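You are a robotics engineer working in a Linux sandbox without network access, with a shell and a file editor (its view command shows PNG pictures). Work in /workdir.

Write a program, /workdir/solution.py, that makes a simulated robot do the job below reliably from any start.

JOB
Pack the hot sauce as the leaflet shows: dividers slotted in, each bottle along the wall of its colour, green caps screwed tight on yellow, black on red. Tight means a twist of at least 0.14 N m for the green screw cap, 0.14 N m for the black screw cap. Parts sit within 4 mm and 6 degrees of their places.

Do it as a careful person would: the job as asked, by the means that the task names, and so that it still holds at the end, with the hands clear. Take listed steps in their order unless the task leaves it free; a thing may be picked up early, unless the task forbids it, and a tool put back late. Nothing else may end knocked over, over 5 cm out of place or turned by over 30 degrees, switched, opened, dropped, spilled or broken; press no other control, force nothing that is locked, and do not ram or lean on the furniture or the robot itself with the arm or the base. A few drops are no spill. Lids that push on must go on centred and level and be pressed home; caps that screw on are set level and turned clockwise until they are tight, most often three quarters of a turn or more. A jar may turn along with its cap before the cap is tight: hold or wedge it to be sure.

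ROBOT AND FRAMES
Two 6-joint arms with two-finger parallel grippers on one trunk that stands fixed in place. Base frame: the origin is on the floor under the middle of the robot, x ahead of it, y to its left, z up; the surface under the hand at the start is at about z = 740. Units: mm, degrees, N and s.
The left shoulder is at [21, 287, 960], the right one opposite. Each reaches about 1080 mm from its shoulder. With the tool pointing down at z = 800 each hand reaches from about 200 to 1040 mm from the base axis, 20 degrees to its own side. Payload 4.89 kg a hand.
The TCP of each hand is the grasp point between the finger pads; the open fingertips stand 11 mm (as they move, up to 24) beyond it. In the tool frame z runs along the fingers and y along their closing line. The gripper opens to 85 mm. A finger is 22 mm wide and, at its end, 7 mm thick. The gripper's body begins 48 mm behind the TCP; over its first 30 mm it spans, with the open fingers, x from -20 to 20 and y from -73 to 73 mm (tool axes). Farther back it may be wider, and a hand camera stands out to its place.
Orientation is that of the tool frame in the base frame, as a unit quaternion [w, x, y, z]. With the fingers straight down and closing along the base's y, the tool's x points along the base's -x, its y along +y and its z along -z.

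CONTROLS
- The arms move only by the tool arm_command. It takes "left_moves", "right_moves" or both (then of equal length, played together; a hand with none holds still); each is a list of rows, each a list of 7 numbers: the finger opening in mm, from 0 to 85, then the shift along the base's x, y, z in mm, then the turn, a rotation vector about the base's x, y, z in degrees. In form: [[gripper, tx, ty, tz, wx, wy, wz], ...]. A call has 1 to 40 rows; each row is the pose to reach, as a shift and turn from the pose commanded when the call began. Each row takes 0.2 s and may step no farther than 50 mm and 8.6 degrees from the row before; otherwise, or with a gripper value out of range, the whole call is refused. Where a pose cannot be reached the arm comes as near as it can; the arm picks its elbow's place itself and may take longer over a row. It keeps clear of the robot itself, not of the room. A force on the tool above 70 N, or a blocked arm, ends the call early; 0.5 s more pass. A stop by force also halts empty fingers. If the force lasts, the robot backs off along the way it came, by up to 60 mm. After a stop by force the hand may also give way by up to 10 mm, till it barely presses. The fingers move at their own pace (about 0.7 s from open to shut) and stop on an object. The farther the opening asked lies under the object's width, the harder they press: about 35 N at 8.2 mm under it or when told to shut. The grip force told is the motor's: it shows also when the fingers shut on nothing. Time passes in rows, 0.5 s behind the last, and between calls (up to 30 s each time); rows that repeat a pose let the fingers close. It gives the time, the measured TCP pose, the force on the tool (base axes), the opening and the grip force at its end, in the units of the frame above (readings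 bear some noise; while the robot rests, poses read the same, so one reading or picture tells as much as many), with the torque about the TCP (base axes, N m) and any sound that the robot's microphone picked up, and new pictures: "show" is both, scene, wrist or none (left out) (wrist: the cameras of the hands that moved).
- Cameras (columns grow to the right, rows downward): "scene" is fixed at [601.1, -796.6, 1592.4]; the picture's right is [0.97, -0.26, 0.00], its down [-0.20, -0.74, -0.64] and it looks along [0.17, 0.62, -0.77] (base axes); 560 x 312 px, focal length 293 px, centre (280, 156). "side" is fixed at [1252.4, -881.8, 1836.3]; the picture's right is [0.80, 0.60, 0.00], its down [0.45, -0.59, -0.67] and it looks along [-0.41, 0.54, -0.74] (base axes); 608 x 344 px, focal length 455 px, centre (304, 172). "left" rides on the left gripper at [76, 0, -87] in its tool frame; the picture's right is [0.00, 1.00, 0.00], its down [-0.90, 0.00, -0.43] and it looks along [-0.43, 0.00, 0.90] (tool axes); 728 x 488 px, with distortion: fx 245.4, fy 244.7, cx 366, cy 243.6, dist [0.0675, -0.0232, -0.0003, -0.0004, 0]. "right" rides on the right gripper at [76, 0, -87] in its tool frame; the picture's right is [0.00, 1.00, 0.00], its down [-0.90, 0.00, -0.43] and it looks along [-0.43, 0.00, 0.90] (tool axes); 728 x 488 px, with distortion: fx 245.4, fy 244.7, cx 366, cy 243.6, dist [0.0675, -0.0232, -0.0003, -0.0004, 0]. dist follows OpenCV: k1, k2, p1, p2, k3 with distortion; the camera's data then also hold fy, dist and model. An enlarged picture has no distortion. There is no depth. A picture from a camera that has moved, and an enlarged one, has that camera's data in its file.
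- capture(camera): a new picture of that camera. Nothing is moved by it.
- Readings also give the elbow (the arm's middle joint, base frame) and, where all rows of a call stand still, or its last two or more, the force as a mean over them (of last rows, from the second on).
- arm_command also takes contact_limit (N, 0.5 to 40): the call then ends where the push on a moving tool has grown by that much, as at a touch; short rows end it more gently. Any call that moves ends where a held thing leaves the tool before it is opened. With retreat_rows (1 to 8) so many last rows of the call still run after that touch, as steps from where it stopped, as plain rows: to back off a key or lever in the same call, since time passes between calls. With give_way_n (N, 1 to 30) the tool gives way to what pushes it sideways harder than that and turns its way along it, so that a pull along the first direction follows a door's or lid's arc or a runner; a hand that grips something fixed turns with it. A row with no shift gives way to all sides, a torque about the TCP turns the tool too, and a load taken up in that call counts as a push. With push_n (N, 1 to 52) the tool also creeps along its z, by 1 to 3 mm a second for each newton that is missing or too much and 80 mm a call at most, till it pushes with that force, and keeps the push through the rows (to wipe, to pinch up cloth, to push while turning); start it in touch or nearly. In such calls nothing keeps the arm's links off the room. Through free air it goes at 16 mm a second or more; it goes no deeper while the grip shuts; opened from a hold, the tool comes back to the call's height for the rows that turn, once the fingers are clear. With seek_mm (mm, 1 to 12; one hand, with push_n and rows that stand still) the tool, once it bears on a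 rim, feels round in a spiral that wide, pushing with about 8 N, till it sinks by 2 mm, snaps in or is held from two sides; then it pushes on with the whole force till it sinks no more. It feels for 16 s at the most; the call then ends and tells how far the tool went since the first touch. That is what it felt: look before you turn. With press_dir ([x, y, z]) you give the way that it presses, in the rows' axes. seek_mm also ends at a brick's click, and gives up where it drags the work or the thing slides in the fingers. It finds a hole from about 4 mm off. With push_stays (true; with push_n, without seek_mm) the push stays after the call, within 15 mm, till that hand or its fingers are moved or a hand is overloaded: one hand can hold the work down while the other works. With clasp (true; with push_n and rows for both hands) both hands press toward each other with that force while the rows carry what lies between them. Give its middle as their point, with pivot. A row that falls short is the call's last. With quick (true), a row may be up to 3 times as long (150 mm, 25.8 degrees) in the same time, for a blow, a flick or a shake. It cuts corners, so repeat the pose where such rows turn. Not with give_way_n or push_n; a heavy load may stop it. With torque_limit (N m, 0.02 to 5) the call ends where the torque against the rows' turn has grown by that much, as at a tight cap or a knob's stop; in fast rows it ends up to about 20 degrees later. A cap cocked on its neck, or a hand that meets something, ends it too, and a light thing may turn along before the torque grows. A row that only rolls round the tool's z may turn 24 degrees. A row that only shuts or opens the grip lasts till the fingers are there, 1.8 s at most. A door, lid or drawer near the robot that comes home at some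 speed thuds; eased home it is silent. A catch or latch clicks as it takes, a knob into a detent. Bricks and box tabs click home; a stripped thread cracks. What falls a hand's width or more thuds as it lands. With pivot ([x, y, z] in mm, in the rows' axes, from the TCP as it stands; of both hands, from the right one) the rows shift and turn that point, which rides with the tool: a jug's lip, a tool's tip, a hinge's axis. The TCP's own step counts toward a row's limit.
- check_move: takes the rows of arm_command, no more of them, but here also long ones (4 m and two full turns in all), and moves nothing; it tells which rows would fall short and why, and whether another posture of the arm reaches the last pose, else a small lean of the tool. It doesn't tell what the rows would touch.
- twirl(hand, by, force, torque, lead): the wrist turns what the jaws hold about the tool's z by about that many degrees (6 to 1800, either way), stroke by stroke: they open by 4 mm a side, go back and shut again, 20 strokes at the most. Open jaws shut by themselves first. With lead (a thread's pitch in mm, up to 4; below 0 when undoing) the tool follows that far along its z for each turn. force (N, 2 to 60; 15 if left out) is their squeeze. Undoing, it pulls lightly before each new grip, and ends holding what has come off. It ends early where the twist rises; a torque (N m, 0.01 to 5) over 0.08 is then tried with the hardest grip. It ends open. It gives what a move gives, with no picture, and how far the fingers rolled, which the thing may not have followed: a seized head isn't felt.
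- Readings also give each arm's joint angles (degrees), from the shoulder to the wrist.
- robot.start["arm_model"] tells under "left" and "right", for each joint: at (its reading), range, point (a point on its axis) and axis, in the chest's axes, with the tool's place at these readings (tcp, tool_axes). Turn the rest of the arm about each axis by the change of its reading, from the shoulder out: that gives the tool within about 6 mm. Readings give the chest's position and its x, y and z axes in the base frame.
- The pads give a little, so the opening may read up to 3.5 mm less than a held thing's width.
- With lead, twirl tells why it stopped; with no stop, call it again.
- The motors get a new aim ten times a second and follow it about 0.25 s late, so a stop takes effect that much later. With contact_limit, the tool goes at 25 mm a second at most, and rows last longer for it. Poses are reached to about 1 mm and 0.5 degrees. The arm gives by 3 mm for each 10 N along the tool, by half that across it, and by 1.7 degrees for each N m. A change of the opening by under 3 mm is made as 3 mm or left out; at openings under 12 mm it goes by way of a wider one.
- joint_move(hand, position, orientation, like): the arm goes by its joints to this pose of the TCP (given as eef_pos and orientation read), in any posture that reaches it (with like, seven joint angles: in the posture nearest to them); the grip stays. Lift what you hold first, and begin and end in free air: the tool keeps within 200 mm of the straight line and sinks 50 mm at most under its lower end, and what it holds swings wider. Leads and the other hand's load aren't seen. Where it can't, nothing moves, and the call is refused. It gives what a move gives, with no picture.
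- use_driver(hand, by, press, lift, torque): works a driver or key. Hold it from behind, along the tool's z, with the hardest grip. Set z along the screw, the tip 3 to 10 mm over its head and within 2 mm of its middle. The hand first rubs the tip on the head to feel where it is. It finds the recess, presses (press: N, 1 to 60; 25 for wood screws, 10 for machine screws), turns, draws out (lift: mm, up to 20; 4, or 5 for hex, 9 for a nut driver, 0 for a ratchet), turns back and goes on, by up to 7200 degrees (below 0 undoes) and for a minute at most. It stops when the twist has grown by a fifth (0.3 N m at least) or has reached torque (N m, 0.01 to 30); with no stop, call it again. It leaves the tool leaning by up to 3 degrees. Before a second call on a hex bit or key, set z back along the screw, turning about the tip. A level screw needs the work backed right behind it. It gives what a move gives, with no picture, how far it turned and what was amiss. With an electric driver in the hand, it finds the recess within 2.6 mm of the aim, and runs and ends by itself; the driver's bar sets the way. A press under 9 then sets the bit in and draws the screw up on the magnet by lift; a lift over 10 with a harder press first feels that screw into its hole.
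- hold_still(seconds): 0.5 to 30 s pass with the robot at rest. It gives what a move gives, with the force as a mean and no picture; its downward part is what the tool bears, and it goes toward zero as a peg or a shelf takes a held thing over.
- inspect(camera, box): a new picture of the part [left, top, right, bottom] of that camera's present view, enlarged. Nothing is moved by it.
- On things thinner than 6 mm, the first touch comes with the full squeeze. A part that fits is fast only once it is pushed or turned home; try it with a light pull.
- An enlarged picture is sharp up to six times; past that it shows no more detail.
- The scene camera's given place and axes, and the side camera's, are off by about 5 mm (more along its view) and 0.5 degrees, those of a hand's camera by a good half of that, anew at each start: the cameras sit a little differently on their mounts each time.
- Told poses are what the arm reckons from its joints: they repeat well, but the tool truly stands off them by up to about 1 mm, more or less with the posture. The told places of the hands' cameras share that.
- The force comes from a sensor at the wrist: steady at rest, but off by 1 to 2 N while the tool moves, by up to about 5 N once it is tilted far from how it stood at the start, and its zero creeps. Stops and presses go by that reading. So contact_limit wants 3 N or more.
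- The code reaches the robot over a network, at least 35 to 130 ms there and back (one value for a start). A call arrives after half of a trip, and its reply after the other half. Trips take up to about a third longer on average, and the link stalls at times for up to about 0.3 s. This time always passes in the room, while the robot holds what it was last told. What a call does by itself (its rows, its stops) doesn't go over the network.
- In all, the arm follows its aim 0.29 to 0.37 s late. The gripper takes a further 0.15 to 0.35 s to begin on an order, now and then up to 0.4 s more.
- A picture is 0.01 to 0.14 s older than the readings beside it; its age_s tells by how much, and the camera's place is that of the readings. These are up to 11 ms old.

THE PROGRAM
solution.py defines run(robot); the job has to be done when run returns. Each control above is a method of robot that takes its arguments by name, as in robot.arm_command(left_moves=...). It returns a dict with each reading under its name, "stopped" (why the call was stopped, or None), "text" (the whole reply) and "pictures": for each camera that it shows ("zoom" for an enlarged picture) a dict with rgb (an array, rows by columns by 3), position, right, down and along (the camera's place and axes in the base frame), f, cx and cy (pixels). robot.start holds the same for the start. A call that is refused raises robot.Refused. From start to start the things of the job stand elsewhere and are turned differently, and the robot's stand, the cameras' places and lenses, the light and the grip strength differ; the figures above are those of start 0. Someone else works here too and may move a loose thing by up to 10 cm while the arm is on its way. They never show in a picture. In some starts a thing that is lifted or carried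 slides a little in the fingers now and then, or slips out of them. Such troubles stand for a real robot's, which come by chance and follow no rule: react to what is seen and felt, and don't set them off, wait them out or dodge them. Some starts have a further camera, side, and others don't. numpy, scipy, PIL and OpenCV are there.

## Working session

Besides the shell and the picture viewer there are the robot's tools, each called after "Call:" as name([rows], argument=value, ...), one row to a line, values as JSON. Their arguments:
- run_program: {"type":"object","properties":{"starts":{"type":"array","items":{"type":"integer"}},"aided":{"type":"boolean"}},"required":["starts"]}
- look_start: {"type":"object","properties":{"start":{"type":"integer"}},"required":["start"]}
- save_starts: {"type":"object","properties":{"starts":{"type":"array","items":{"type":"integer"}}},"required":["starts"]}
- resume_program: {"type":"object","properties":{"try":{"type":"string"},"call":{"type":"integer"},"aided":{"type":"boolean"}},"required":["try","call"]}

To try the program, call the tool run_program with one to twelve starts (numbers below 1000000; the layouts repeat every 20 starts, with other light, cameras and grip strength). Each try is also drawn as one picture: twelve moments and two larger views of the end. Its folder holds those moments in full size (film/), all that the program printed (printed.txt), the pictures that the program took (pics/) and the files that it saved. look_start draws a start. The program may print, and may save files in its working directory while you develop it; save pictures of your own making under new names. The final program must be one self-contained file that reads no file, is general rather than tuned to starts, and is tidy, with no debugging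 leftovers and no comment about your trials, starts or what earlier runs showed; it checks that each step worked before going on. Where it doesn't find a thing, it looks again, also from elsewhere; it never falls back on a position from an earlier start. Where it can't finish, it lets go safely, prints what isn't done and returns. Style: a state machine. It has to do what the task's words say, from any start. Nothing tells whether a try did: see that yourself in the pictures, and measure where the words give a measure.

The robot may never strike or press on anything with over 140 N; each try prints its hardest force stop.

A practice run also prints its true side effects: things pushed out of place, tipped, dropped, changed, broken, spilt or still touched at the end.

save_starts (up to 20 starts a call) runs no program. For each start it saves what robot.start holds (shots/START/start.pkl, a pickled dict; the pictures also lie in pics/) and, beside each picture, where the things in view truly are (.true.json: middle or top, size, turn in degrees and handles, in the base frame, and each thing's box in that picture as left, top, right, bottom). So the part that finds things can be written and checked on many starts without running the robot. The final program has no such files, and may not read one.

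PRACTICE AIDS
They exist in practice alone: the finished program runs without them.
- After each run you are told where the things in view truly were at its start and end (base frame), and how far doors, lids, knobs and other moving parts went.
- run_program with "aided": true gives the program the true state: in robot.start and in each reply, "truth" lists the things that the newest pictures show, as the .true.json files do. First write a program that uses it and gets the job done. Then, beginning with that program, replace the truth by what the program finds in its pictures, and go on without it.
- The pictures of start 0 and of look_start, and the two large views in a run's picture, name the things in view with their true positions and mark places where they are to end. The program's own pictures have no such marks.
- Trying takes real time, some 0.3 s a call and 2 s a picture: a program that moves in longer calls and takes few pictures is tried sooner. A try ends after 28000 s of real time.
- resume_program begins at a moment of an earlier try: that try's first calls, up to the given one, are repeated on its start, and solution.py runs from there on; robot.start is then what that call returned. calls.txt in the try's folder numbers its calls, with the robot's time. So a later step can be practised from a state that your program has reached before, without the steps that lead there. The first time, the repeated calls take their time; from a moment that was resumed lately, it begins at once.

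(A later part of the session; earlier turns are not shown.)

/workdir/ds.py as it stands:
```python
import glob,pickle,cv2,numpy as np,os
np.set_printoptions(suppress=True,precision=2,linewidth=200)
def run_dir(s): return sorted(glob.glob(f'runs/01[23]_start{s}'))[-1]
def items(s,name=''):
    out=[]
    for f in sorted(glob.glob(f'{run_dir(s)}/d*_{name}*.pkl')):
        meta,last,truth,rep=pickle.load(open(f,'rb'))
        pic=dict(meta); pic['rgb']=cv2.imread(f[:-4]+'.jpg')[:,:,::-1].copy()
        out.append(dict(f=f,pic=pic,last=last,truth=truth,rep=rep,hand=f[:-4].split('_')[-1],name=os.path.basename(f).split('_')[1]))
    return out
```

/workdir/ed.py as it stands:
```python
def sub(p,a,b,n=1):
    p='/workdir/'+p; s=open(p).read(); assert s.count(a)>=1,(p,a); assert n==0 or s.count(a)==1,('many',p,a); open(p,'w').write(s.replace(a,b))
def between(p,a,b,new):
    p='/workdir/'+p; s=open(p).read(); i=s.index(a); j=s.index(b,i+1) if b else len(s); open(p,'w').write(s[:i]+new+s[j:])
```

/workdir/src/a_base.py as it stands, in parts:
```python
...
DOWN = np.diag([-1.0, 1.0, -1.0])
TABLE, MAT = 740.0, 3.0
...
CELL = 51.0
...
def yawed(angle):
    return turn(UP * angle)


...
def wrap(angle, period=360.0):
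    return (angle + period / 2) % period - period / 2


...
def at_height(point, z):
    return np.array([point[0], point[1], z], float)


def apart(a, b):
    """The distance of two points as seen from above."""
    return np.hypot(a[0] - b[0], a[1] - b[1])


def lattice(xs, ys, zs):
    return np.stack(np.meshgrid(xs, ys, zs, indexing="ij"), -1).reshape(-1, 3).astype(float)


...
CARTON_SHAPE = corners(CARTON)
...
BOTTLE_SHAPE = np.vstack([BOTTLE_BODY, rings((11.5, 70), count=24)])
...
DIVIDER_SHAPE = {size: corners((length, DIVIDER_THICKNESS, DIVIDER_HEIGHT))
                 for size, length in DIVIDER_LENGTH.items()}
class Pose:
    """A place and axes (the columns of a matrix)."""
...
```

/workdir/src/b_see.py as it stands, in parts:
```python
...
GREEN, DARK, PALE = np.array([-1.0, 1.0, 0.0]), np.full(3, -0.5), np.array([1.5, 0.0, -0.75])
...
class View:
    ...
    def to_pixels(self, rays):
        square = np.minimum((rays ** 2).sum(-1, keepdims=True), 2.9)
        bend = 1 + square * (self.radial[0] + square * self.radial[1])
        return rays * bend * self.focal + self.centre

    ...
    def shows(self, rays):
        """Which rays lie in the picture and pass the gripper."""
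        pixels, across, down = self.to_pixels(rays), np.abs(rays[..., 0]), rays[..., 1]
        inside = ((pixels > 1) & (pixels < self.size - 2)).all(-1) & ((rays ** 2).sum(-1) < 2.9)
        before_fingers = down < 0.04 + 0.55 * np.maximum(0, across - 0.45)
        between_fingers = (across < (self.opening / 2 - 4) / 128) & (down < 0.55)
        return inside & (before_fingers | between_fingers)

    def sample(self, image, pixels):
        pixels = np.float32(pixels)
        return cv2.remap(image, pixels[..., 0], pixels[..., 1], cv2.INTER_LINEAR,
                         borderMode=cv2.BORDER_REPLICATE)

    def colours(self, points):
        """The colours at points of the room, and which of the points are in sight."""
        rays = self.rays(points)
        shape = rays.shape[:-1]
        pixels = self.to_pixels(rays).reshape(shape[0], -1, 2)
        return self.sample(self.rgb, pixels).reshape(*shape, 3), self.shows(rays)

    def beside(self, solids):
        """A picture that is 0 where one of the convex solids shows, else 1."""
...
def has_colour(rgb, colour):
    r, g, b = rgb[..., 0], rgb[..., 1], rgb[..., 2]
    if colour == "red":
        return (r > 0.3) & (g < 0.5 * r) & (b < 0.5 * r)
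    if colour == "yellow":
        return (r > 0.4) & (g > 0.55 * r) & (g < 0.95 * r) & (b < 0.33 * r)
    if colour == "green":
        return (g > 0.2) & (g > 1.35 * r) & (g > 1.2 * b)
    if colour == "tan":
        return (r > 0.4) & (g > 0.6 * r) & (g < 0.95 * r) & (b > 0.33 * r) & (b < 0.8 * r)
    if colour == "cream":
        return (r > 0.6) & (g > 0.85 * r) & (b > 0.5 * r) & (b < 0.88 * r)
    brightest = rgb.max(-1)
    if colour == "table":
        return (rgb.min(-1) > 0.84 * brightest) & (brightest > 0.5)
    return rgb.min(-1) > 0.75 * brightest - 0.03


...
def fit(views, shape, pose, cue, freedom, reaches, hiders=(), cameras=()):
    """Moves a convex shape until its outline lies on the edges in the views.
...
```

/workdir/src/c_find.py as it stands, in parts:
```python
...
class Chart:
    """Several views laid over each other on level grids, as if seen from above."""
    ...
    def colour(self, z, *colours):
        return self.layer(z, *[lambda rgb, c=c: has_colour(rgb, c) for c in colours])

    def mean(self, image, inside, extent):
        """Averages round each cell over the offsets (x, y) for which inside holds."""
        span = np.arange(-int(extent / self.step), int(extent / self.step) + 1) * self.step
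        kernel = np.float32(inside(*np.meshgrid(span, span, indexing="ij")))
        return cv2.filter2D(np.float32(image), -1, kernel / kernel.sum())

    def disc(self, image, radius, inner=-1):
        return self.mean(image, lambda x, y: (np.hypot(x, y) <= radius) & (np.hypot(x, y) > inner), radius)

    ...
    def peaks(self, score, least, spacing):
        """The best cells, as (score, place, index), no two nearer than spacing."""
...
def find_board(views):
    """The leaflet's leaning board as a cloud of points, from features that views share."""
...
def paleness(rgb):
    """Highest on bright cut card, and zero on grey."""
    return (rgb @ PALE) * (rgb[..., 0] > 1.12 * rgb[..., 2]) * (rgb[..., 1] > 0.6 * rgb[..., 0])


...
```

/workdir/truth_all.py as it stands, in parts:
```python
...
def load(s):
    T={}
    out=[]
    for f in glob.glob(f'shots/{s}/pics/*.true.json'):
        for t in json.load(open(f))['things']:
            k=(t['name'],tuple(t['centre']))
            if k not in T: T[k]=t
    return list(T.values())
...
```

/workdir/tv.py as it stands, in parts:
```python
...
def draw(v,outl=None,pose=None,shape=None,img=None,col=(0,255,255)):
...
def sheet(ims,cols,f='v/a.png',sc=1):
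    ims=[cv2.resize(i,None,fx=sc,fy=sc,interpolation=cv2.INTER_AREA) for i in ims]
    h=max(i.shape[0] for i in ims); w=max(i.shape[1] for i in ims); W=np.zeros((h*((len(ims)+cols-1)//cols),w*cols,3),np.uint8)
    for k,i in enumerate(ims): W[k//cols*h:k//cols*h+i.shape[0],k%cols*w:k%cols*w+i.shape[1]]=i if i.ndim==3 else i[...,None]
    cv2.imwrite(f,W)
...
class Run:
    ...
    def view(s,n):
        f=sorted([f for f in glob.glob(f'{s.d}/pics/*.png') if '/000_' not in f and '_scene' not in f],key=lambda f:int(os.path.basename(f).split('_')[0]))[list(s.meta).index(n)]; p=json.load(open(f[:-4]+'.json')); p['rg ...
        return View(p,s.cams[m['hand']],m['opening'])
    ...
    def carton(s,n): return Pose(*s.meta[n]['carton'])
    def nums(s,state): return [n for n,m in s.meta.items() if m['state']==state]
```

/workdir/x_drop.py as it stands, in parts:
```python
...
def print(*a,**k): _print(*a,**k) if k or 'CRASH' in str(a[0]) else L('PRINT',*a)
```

```bash
cd /workdir && cat > t35.py <<'E'
from tv import *
def cases(pat):
    for d in sorted(glob.glob(f'runs/{pat}*')):
        R=Run(d[5:]); 
        for x,n0,n1,T in pickle.load(open(d+'/staged.pkl','rb')):
            yield R,x,T,[n for n in R.nums('survey') if n0<n<=n1],[n for n in R.nums('around') if n0<n<=n1]
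if __name__=='__main__':
    ims=[]
    for R,x,T,s,a in cases('029'):
        print(R.d[-7:],x['name'][:5],x['centre'],x['tilt'],x['foot_top_z']); ims.append(cv2.resize(R.view(a[0]).raw[:,:,::-1],(300,200),interpolation=cv2.INTER_AREA))
    sheet(ims,4)
E
python3 t35.py
```

```text
_start0 long  [826.0, 161.0, 759.0] 90 [758.0, 761.0]
_start0 short [723.0, 115.0, 743.0] 89 [740.0, 747.0]
start13 long  [841.0, 185.0, 754.0] 111 [740.0, 769.0]
start13 short [682.0, 54.0, 744.0] 88 [740.0, 747.0]
start13 short [735.0, 16.0, 747.0] 89 [742.0, 752.0]
start14 long  [775.0, 273.0, 759.0] 90 [758.0, 761.0]
start14 short [707.0, 292.0, 759.0] 90 [758.0, 761.0]
start19 long  [727.0, 264.0, 789.0] 18 [758.0, 820.0]
_start3 short [696.0, 172.0, 759.0] 91 [757.0, 762.0]
_start3 long  [822.0, 196.0, 759.0] 90 [758.0, 761.0]
_start7 long  [830.0, 305.0, 759.0] 90 [758.0, 761.0]
_start7 short [793.0, 299.0, 762.0] 86 [758.0, 766.0]
```

View /workdir/v/a.png

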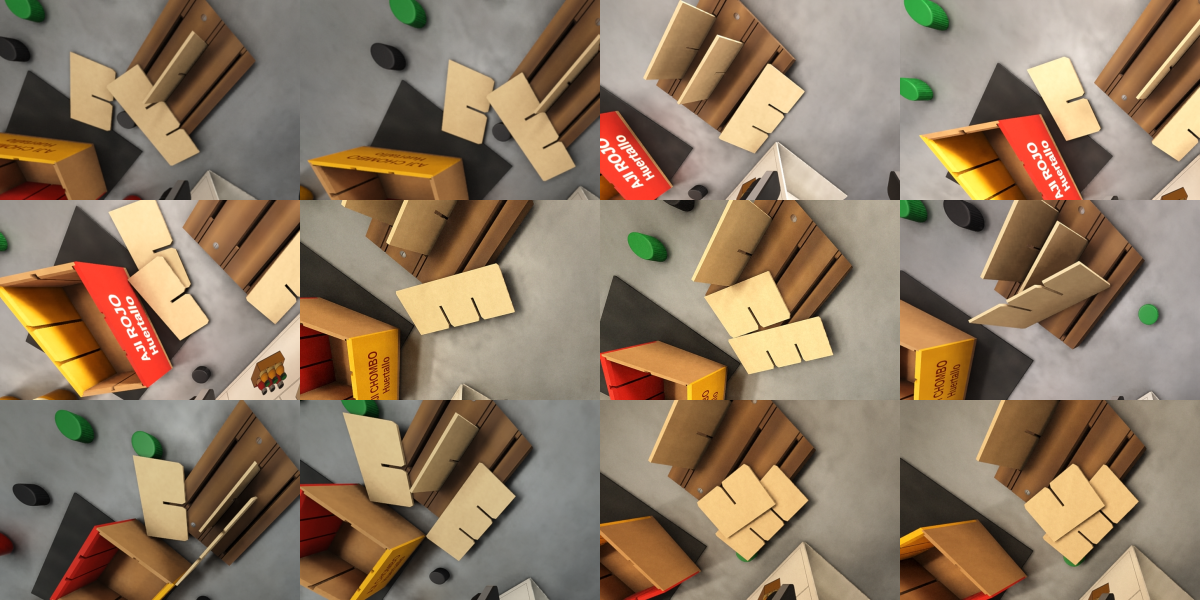

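```bash
cd /workdir && cat >> src/c_find.py <<'E'


def find_card(chart):
    """Places where much pale card shows, best first."""
    score = np.max([chart.disc(chart.colour(TABLE + z, "card")[0], 24) for z in (3, 20, 45)], 0)
    return [at_height(place, TABLE + 25) for _, place, _ in chart.peaks(score, 0.3, 90)]


def find_fallen_divider(views, size, place, hiders):
    """A divider in any posture near a place: how well it covers the card in sight, and its pose.

    The best of many trial poses are varied again and again, a little less each time.
    """
    half, count, chance = DIVIDER_SHAPE[size].max(0), 1500, np.random.default_rng(0)
    face = lattice(np.linspace(-1, 1, 8), [0], np.linspace(-1, 1, 5))
    border = face[np.abs(face).max(1) == 1]
    points = np.vstack([face * (half - 3), border * (half + 4)])
    weights = np.r_[np.full(len(face), 0.6 / len(face)), np.full(len(border), -0.4 / len(border))]
    cards = [np.float32(2.0 * has_colour(view.rgb, "card") - 1) * view.beside(hiders) for view in views]
    places = place + chance.normal(0, 20, (count, 3))
    turns = Rotation.from_euler("ZYX", chance.normal((0, 0, 90), (180, 25, 45), (count, 3)), degrees=True)
    for spread in np.geomspace(12, 0.4, 24):
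        places += chance.normal(0, spread, (count, 3))
        turns = Rotation.from_rotvec(chance.normal(0, spread, (count, 3)), degrees=True) * turns
        trials = places[:, None] + points @ turns.inv().as_matrix()
        score = np.minimum(trials[:, :len(face), 2].min(1) - TABLE, 0) / 20
        for view, card in zip(views, cards):
            rays = view.rays(trials)
            score += view.sample(card, view.to_pixels(rays)) * view.shows(rays) @ weights / len(views)
        best = np.repeat(np.argsort(-score)[:count // 15], 15)
        places, turns = places[best], turns[best]
    pose = Pose(places[0], turns[0].as_matrix())
    pose, _ = fit(views, DIVIDER_SHAPE[size], pose, PALE, (3, 3, 3, 3, 3, 3), (4, 2, 1), hiders)
    return score.max(), max(pose, pose * Pose((0, 0, 0), DOWN), key=lambda option: slot_contrast(views, size, option))


def slot_contrast(views, size, pose):
    """How much a divider at this pose would differ, where its slots are, from the card beside them."""
    slots = lattice((-CELL / 2, CELL / 2), [0], range(4, 26, 3)) if size == "long" else lattice([0], [0], range(-25, -3, 3))
    contrast = []
    for view in views:
        rgb, seen = view.colours(pose(slots[:, None] + lattice((-8, -1, 0, 1, 8), [0], [0])))
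        level = paleness(rgb)
        contrast += list((level[:, ::4].min(1) - level[:, 1:4].min(1))[seen.all(1)])
    return np.mean(contrast or [0])
E
python3 - <<'E'
from ed import *
sub('src/b_see.py','''    if colour == "cream":''','''    if colour == "card":
        return (r > 0.45) & (g > 0.74 * r) & (g < 1.03 * r) & (b > 0.36 * r) & (b < 0.8 * r)
    if colour == "cream":''')
E
cat > t36.py <<'E'
from t35 import *
ims=[]
for R,x,T,s,a in cases('029'):
    V=[R.view(n) for n in a]; S=[R.view(n) for n in s]; T=R.meta[a[0]]['truth']+[t for n in s for t in R.meta[n]['truth']]; T=list({(t['name'],*np.round(np.array(t['centre'])/8)):t for t in T}.values())
    hid=[R.carton(a[0])(CARTON_SHAPE)]+[Pose(t['centre'])(BOTTLE_SHAPE) for t in T if 'bottle' in t['name']]+[Pose(t['centre'],yawed(t['yaw']))(DIVIDER_SHAPE[t['name'].split()[0]]*(1,2,1)) for t in T if 'divider' in t['name'] and t['tilt']<8]
    B=find_board([R.view(n) for n in R.nums('get_bearings')[:8]]); hid.append(B[B[:,2]>780])
    P=find_card(Chart(S,hiders=hid)); p=min(P,key=lambda p:apart(p,x['centre'])); size=x['name'].split()[0]; t0=time.time()
    sc,q=find_fallen_divider(V,size,p,hid); sc2,_=find_fallen_divider(V,'long' if size=='short' else 'short',p,hid)
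    print(R.d[-7:],size,len(P),'d%.0f'%apart(p,x['centre']),'%.2f/%.2f'%(sc,sc2),(q.place-x['centre']).round(1),'tilt %.0f/%d'%(q.tilt,x['tilt']),'yaw %.1f'%wrap(q.yaw-x['yaw'],180),'slot %.2f %.2f'%(slot_contrast(V,size,q),slot_contrast(V,size,q*Pose((0,0,0),DOWN))),'%.1fs'%(time.time()-t0),[tuple(p[:2].astype(int)) for p in P if apart(p,x['centre'])>150])
    im=draw(V[0],None,q,DIVIDER_SHAPE[size]); im[~has_colour(V[0].rgb,'card')]//=2; ims.append(cv2.resize(im,(300,200),interpolation=cv2.INTER_AREA))
sheet(ims,4)
E
python3 t36.py | sed 's/np.int64//g'
```

```text
_start0 long 16 d459 0.00/0.00 [-429.9   51.    23. ] tilt 53/90 yaw -31.6 slot 0.00 0.00 2.0s [((315), (-582)), ((315), (-492)), ((315), (-402)), ((317), (475)), ((317), (565)), ((325), (325)), ((345), (-667)), ((352), (-320)), ((357), (-12)), ((360), (-160)), ((360), (130)), ((372), (402)), ((375), (247)), ((375), (635)), ((395), (-540)), ((395), (-450))]
_start0 short 16 d363 0.00/0.00 [-317.7  -44.2   36.1] tilt 53/89 yaw 41.4 slot 0.00 0.00 2.1s [((312), (332)), ((315), (-630)), ((315), (-540)), ((315), (-417)), ((315), (422)), ((315), (512)), ((317), (602)), ((340), (-330)), ((357), (-12)), ((360), (127)), ((362), (-170)), ((367), (257)), ((382), (-480)), ((387), (-685)), ((392), (-255)), ((392), (375))]
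start13 long 16 d468 0.00/0.00 [-442.4   27.    28. ] tilt 53/111 yaw 38.4 slot 0.00 0.00 2.2s [((312), (312)), ((312), (452)), ((312), (542)), ((315), (-635)), ((315), (-545)), ((315), (-455)), ((315), (-365)), ((335), (630)), ((357), (-12)), ((360), (-160)), ((360), (132)), ((370), (-292)), ((370), (382)), ((377), (247)), ((387), (-690)), ((392), (495))]
start13 short 16 d331 0.08/0.05 [-201.4    7.7   35.5] tilt 95/88 yaw -33.2 slot 0.00 0.00 2.2s [((312), (312)), ((312), (402)), ((312), (492)), ((312), (582)), ((315), (-482)), ((315), (-392)), ((317), (-645)), ((355), (-310)), ((357), (-562)), ((357), (-12)), ((360), (130)), ((362), (-165)), ((375), (647)), ((377), (250)), ((392), (-697)), ((392), (355))]
start13 short 16 d379 0.00/0.00 [-332.2  -85.2   32.1] tilt 53/89 yaw -10.6 slot 0.00 0.00 2.1s [((315), (-637)), ((315), (-547)), ((315), (-457)), ((315), (-367)), ((315), (312)), ((317), (477)), ((317), (567)), ((355), (395)), ((357), (-12)), ((360), (-162)), ((362), (127)), ((370), (-295)), ((370), (642)), ((380), (240)), ((387), (-692)), ((395), (-595))]
start14 long 16 d405 0.00/0.00 [-383.9  -48.5   23. ] tilt 53/90 yaw 72.4 slot 0.00 0.00 2.1s [((310), (327)), ((310), (445)), ((310), (535)), ((315), (-410)), ((317), (-630)), ((317), (-540)), ((332), (622)), ((345), (-325)), ((357), (-157)), ((357), (-15)), ((360), (130)), ((370), (260)), ((380), (385)), ((390), (-685)), ((532), (-667)), ((595), (-732))]
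start14 short 16 d341 0.06/0.06 [-210.3   22.5   23.9] tilt 68/90 yaw 59.2 slot 0.00 0.00 2.2s [((307), (335)), ((307), (500)), ((310), (590)), ((315), (-420)), ((317), (-632)), ((317), (-542)), ((337), (-332)), ((345), (417)), ((355), (-12)), ((357), (-160)), ((360), (127)), ((367), (262)), ((390), (-687)), ((530), (-655)), ((575), (-750)), ((620), (-670))]
start19 long 16 d392 0.00/0.00 [-345.9 -174.5   -7. ] tilt 53/18 yaw 63.4 slot 0.00 0.00 2.2s [((307), (310)), ((307), (515)), ((310), (-415)), ((310), (400)), ((310), (605)), ((312), (-565)), ((322), (-657)), ((352), (-335)), ((360), (-17)), ((360), (125)), ((362), (-490)), ((362), (-172)), ((380), (457)), ((507), (717)), ((597), (712)), ((780), (685))]
_start3 short 16 d326 0.06/0.06 [-225.6    6.8   11.5] tilt 105/91 yaw 2.3 slot 0.00 0.00 2.1s [((312), (310)), ((312), (400)), ((315), (-620)), ((315), (-530)), ((315), (-440)), ((315), (490)), ((315), (580)), ((345), (-355)), ((360), (-167)), ((360), (-15)), ((360), (127)), ((377), (242)), ((380), (-685)), ((380), (642)), ((382), (-272)), ((392), (352))]
_start3 long 16 d450 0.00/0.00 [-425.9   16.    23. ] tilt 53/90 yaw 40.4 slot 0.00 0.00 2.0s [((310), (312)), ((310), (402)), ((310), (492)), ((310), (582)), ((317), (-635)), ((317), (-545)), ((317), (-455)), ((320), (-365)), ((357), (-12)), ((360), (-162)), ((360), (127)), ((372), (-290)), ((375), (247)), ((375), (645)), ((390), (-690)), ((390), (355))]
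_start7 long 16 d455 0.00/0.00 [-426.4   47.    23. ] tilt 53/90 yaw 44.4 slot 0.00 0.00 2.0s [((307), (337)), ((307), (437)), ((307), (620)), ((310), (527)), ((315), (-645)), ((315), (-555)), ((315), (-465)), ((315), (-375)), ((357), (-15)), ((360), (-160)), ((360), (130)), ((362), (265)), ((365), (-300)), ((382), (387)), ((385), (667)), ((387), (480))]
_start7 short 16 d423 0.00/0.00 [-375.2 -100.7   17.1] tilt 53/86 yaw 77.4 slot 0.00 0.00 2.1s [((307), (320)), ((307), (442)), ((307), (532)), ((310), (622)), ((315), (-645)), ((315), (-555)), ((315), (-430)), ((335), (-340)), ((355), (-12)), ((360), (-160)), ((360), (127)), ((372), (255)), ((375), (380)), ((380), (-492)), ((385), (-265)), ((387), (485))]
```

```bash
cd /workdir && ls && wc -l src/*.py && cat build.sh
```

```text
aid_base.py
build.sh
calib.pkl
collect.py
dev_tail.py
ds.py
e1.py
ed.py
lib0.py
mont.py
pics
runs
sd.py
shots
sm.py
solution.py
src
start0
t1.py
t10.py
t2.py
t20.py
t21.py
t22.py
t23.py
t24.py
t25.py
t26.py
t27.py
t28.py
t29.py
t3.py
t30.py
t31.py
t32.py
t33.py
t34.py
t35.py
t36.py
t4.py
t5.py
t6.py
t7.py
t8.py
t9.py
t_col.py
truth_all.py
tv.py
v
x_caps.py
x_div.py
x_drop.py
x_tight.py
xb.sh
xd.sh
  130 src/a_base.py
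  190 src/b_see.py
  364 src/c_find.py
  251 src/d_move.py
  664 src/e_job.py
 1599 total
#!/bin/bash
cd /workdir; cat src/[a-z]_*.py > solution.py; for f in "$@"; do cat $f >> solution.py; done; python3 -c "import ast;ast.parse(open('solution.py').read())" && wc -l solution.py
```

```bash
cd /workdir && cat src/a_base.py src/b_see.py
```

```text
"""Packs the hot sauce: dividers into the carton, bottles into the cells, caps screwed tight.

Lengths are in mm, angles in degrees, forces in N, all in the robot's base frame.
"""
from contextlib import suppress
from functools import cache
from itertools import product
from operator import itemgetter

import cv2
import numpy as np
from scipy import ndimage
from scipy.spatial.distance import cdist
from scipy.spatial.transform import Rotation

HANDS = ("left", "right")
UP = np.array([0.0, 0.0, 1.0])
DOWN = np.diag([-1.0, 1.0, -1.0])
TABLE, MAT = 740.0, 3.0
FINGERTIP = 24.0

CARTON = np.array([166.0, 115.0, 68.0])
CARTON_FLOOR = 4.0
CELL = 51.0
RACK = np.array([178.0, 130.0, 18.0])
DIVIDER_LENGTH = {"long": 158.0, "short": 107.0}
DIVIDER_HEIGHT, DIVIDER_THICKNESS = 64.0, 3.0
BOTTLE_HEIGHT, BOTTLE_RADIUS = 140.0, 22.5
CAP_HEIGHT, CAP_RADIUS = 17.0, 15.0
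CAP_FOR = {"red": "black", "yellow": "green"}


def turn(vector):
    """The rotation matrix of a rotation vector."""
    return Rotation.from_rotvec(vector, degrees=True).as_matrix()


def turn_vector(matrix):
    return Rotation.from_matrix(matrix).as_rotvec(degrees=True)


def yawed(angle):
    return turn(UP * angle)


def heading(vector):
    return np.degrees(np.arctan2(vector[1], vector[0]))


def wrap(angle, period=360.0):
    return (angle + period / 2) % period - period / 2


def unit(vector):
    return vector / max(np.linalg.norm(vector), 1e-9)


def angle_between(a, b):
    return np.degrees(np.arccos(np.clip(unit(a) @ unit(b), -1, 1)))


def at_height(point, z):
    return np.array([point[0], point[1], z], float)


def apart(a, b):
    """The distance of two points as seen from above."""
    return np.hypot(a[0] - b[0], a[1] - b[1])


def lattice(xs, ys, zs):
    return np.stack(np.meshgrid(xs, ys, zs, indexing="ij"), -1).reshape(-1, 3).astype(float)


def corners(size):
    return lattice(*[(-s / 2, s / 2) for s in size])


def rings(*radius_and_height, count=36):
    a = np.linspace(0, 2 * np.pi, count, endpoint=False)
    return np.vstack([np.c_[r * np.cos(a), r * np.sin(a), np.full(count, z)]
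                      for r, z in radius_and_height])


# Convex shapes about each thing's middle.
CARTON_SHAPE = corners(CARTON)
BOTTLE_BODY = rings((22.5, -70), (22.5, 15), (19.5, 33), (13, 48), count=24)
BOTTLE_SHAPE = np.vstack([BOTTLE_BODY, rings((11.5, 70), count=24)])
FOIL_SHAPE = rings((8.27, 70.0))
CAP_SHAPE = rings((14.85, -8.5), (14.7, 7.5), (13.8, 8.5))
DIVIDER_SHAPE = {size: corners((length, DIVIDER_THICKNESS, DIVIDER_HEIGHT))
                 for size, length in DIVIDER_LENGTH.items()}


class Pose:
    """A place and axes (the columns of a matrix)."""

    def __init__(self, place, axes=np.eye(3)):
        self.place, self.axes = np.array(place, float), np.array(axes, float)

    def __call__(self, points):
        return np.asarray(points, float) @ self.axes.T + self.place

    def __mul__(self, other):
        return Pose(self(other.place), self.axes @ other.axes)

    def inverse(self):
        return Pose(-self.place @ self.axes, self.axes.T)

    def local(self, points):
        return (np.asarray(points, float) - self.place) @ self.axes

    def moved(self, shift, rotation=(0, 0, 0)):
        return Pose(self.place + shift, turn(rotation) @ self.axes)

    def at(self, z):
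        return Pose(at_height(self.place, z), self.axes)

    @property
    def yaw(self):
        return heading(self.axes[:, 0])

    @property
    def tilt(self):
        return angle_between(self.axes[:, 2], UP)


def lying(place, yaw):
    """The pose of a thing on its side, with its top toward this heading."""
    return Pose(place, yawed(yaw) @ turn((0, 90, 0)))


# ---------------------------------------------------------------- pictures

WARM, COOL = np.array([1.0, 0.0, -1.0]), np.array([-1.0, 0.0, 1.0])
GREEN, DARK, PALE = np.array([-1.0, 1.0, 0.0]), np.full(3, -0.5), np.array([1.5, 0.0, -0.75])


class Camera:
    """What is learnt about a hand's camera: its colour cast and how it sits on its mount."""

    def __init__(self):
        self.tint = np.ones(3)
        self.mount = np.zeros(6)


class View:
    """A picture of a hand's camera."""

    def __init__(self, picture, camera, opening):
        self.camera, self.opening = camera, opening
        self.raw = np.asarray(picture["rgb"])[..., :3]
        axes = np.stack([picture[k] for k in ("right", "down", "along")], 1)
        self.told = Pose(picture["position"], Rotation.from_matrix(axes).as_matrix())
        self.focal = np.array([picture["f"], picture.get("fy", picture["f"])], float)
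        self.centre = np.array([picture["cx"], picture["cy"]], float)
        self.radial = np.array(picture.get("dist", (0, 0))[:2], float)
        self.size = np.array(self.raw.shape[1::-1])
        self._rgb = None

    @property
    def eye(self):
        return self.told * Pose(self.camera.mount[:3], turn(self.camera.mount[3:]))

    @property
    def rgb(self):
        """The picture without its colour cast, scaled so that the table is near 1."""
        if self._rgb is None:
            rgb = cv2.GaussianBlur(self.raw.astype(np.float32), (0, 0), 0.7)
            self._rgb = rgb / np.float32(self.camera.tint)
        return self._rgb

    def rays(self, points):
        local = self.eye.local(points)
        return local[..., :2] / np.maximum(local[..., 2:], 1.0)

    def to_pixels(self, rays):
        square = np.minimum((rays ** 2).sum(-1, keepdims=True), 2.9)
        bend = 1 + square * (self.radial[0] + square * self.radial[1])
        return rays * bend * self.focal + self.centre

    def pixels(self, points):
        return self.to_pixels(self.rays(points))

    def shows(self, rays):
        """Which rays lie in the picture and pass the gripper."""
        pixels, across, down = self.to_pixels(rays), np.abs(rays[..., 0]), rays[..., 1]
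        inside = ((pixels > 1) & (pixels < self.size - 2)).all(-1) & ((rays ** 2).sum(-1) < 2.9)
        before_fingers = down < 0.04 + 0.55 * np.maximum(0, across - 0.45)
        between_fingers = (across < (self.opening / 2 - 4) / 128) & (down < 0.55)
        return inside & (before_fingers | between_fingers)

    def sample(self, image, pixels):
        pixels = np.float32(pixels)
        return cv2.remap(image, pixels[..., 0], pixels[..., 1], cv2.INTER_LINEAR,
                         borderMode=cv2.BORDER_REPLICATE)

    def colours(self, points):
        """The colours at points of the room, and which of the points are in sight."""
        rays = self.rays(points)
        shape = rays.shape[:-1]
        pixels = self.to_pixels(rays).reshape(shape[0], -1, 2)
        return self.sample(self.rgb, pixels).reshape(*shape, 3), self.shows(rays)

    def beside(self, solids):
        """A picture that is 0 where one of the convex solids shows, else 1."""
        free = np.ones(self.raw.shape[:2], np.uint8)
        for solid in solids:
            pixels = np.clip(self.pixels(solid), -3000, 3000)
            cv2.fillConvexPoly(free, cv2.convexHull(np.int32(np.round(pixels))), 0)
        return np.float32(cv2.erode(free, np.ones((5, 5), np.uint8)))


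def has_colour(rgb, colour):
    r, g, b = rgb[..., 0], rgb[..., 1], rgb[..., 2]
    if colour == "red":
        return (r > 0.3) & (g < 0.5 * r) & (b < 0.5 * r)
    if colour == "yellow":
        return (r > 0.4) & (g > 0.55 * r) & (g < 0.95 * r) & (b < 0.33 * r)
    if colour == "green":
        return (g > 0.2) & (g > 1.35 * r) & (g > 1.2 * b)
    if colour == "tan":
        return (r > 0.4) & (g > 0.6 * r) & (g < 0.95 * r) & (b > 0.33 * r) & (b < 0.8 * r)
    if colour == "card":
        return (r > 0.45) & (g > 0.74 * r) & (g < 1.03 * r) & (b > 0.36 * r) & (b < 0.8 * r)
    if colour == "cream":
        return (r > 0.6) & (g > 0.85 * r) & (b > 0.5 * r) & (b < 0.88 * r)
    brightest = rgb.max(-1)
    if colour == "table":
        return (rgb.min(-1) > 0.84 * brightest) & (brightest > 0.5)
    return rgb.min(-1) > 0.75 * brightest - 0.03


def silhouette(view, shape, pose):
    """Points along the outline that a convex shape has in a view, and its direction there, in the shape's frame."""
    order = cv2.convexHull(np.float32(view.rays(pose(shape))), returnPoints=False)[:, 0]
    spacing = max(np.ptp(shape, axis=0).max() / 40, 1.5)
    own, along = [], []
    for a, b in zip(shape[order], shape[np.roll(order, -1)]):
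        length = np.linalg.norm(b - a)
        count = max(round(length / spacing), 3 if length > 2.9 else 1)
        own += [a + (b - a) * (k + 1) / (count + 1) for k in range(count)]
        along += [unit(b - a)] * count
    return np.array(own), np.array(along)


class Outline:
    """Where a view shows the edge of a convex shape, searched near where it is expected."""

    def __init__(self, view, free, shape, pose, cue, reach):
        own, along = silhouette(view, shape, pose)
        rays = view.rays(pose(own))
        keep = view.shows(rays) & (view.sample(free, view.to_pixels(rays)[None])[0] > 0.5)
        self.view, self.own, self.share = view, own[keep], keep.mean()
        if not keep.any():
            return
        pixels = view.pixels(pose(self.own))
        tangent = view.pixels(pose(self.own + 0.5 * along[keep])) - pixels
        tangent /= np.linalg.norm(tangent, axis=1, keepdims=True) + 1e-9
        self.normal = np.c_[tangent[:, 1], -tangent[:, 0]]
        self.scale = view.eye.local(pose(self.own))[:, 2] / view.focal[0]
        half = int(np.clip(reach / np.median(self.scale), 2, 60)) + 2
        steps = np.arange(-half, half + 1)
        line = pixels[:, None] + steps[:, None] * self.normal[:, None]
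        level = sum(view.sample(view.rgb, line + k * tangent[:, None]) for k in (-1, 0, 1)) @ cue / 3
        fall = level[:, :-2] - level[:, 2:]
        steep = ndimage.gaussian_filter1d(np.tanh(2 * level) if cue is WARM else level, 1.2, 1, 1)
        nearness = 1 - 0.4 * (steps[1:-1] / half) ** 2
        best = np.clip((-steep[:, 1:-1] * nearness).argmax(1), 1, fall.shape[1] - 2)
        window = np.clip(best[:, None] + np.arange(-2, 3), 0, fall.shape[1] - 1)
        weight = np.maximum(np.take_along_axis(fall, window, 1), 0) ** 2 + 1e-9
        offset = (steps[1:-1][window] * weight).sum(1) / weight.sum(1)
        self.found = pixels + offset[:, None] * self.normal
        self.clear = np.sqrt(weight.max(1)) > 0.04

    def misses(self, pose):
        """How far each edge point lies from the shape's outline at this pose."""
        gap = self.view.pixels(pose(self.own)) - self.found
        return (gap * self.normal).sum(1) * self.scale * self.clear


def fit(views, shape, pose, cue, freedom, reaches, hiders=(), cameras=()):
    """Moves a convex shape until its outline lies on the edges in the views.

    freedom is how far the pose may be off in its three shifts and turns; the mounts of the
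    given cameras are fitted along with it. Gives the pose and the share of outline that agrees.
    """
    spread = np.concatenate([freedom] + [[3, 3, 3, 0.4, 0.4, 0.4]] * len(cameras))
    free = np.flatnonzero(spread)
    change = np.concatenate([np.zeros(6)] + [camera.mount for camera in cameras])

    def apply(values):
        change[free] = values * spread[free]
        for k, camera in enumerate(cameras, 1):
            camera.mount = change[6 * k:6 * k + 6].copy()
        return pose.moved(change[:3], change[3:6])

    def misses(values):
        trial = apply(values)
        return np.concatenate([outline.misses(trial) for outline in outlines])

    values, identity = change[free] / spread[free], np.eye(len(free))
    masks = [view.beside(hiders) for view in views]
    for reach in reaches:
        outlines = [Outline(*pair, shape, apply(values), cue, reach) for pair in zip(views, masks)]
        outlines = [outline for outline in outlines if len(outline.own) >= 6]
        if not outlines:
            return pose, 0.0
        noise = np.concatenate([0.3 + o.scale for o in outlines])
        base = misses(values)
        slopes = np.stack([misses(values + 0.01 * row) - base for row in identity], 1) / 0.01
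        step = np.zeros(len(free))
        for tolerance in np.geomspace(reach, max(reach / 8, 0.4), 8):
            weight = 1 / (1 + ((base + slopes @ step) / tolerance) ** 2) ** 2 / noise ** 2 / 4
            weighted = slopes.T * weight
            step = -np.linalg.solve(weighted @ slopes + identity, weighted @ base + values)
        values = values + step
    result = apply(values)
    agree = np.concatenate([o.clear & (np.abs(o.misses(result)) < 0.4 + o.scale) for o in outlines])
    return result, agree.mean()
```

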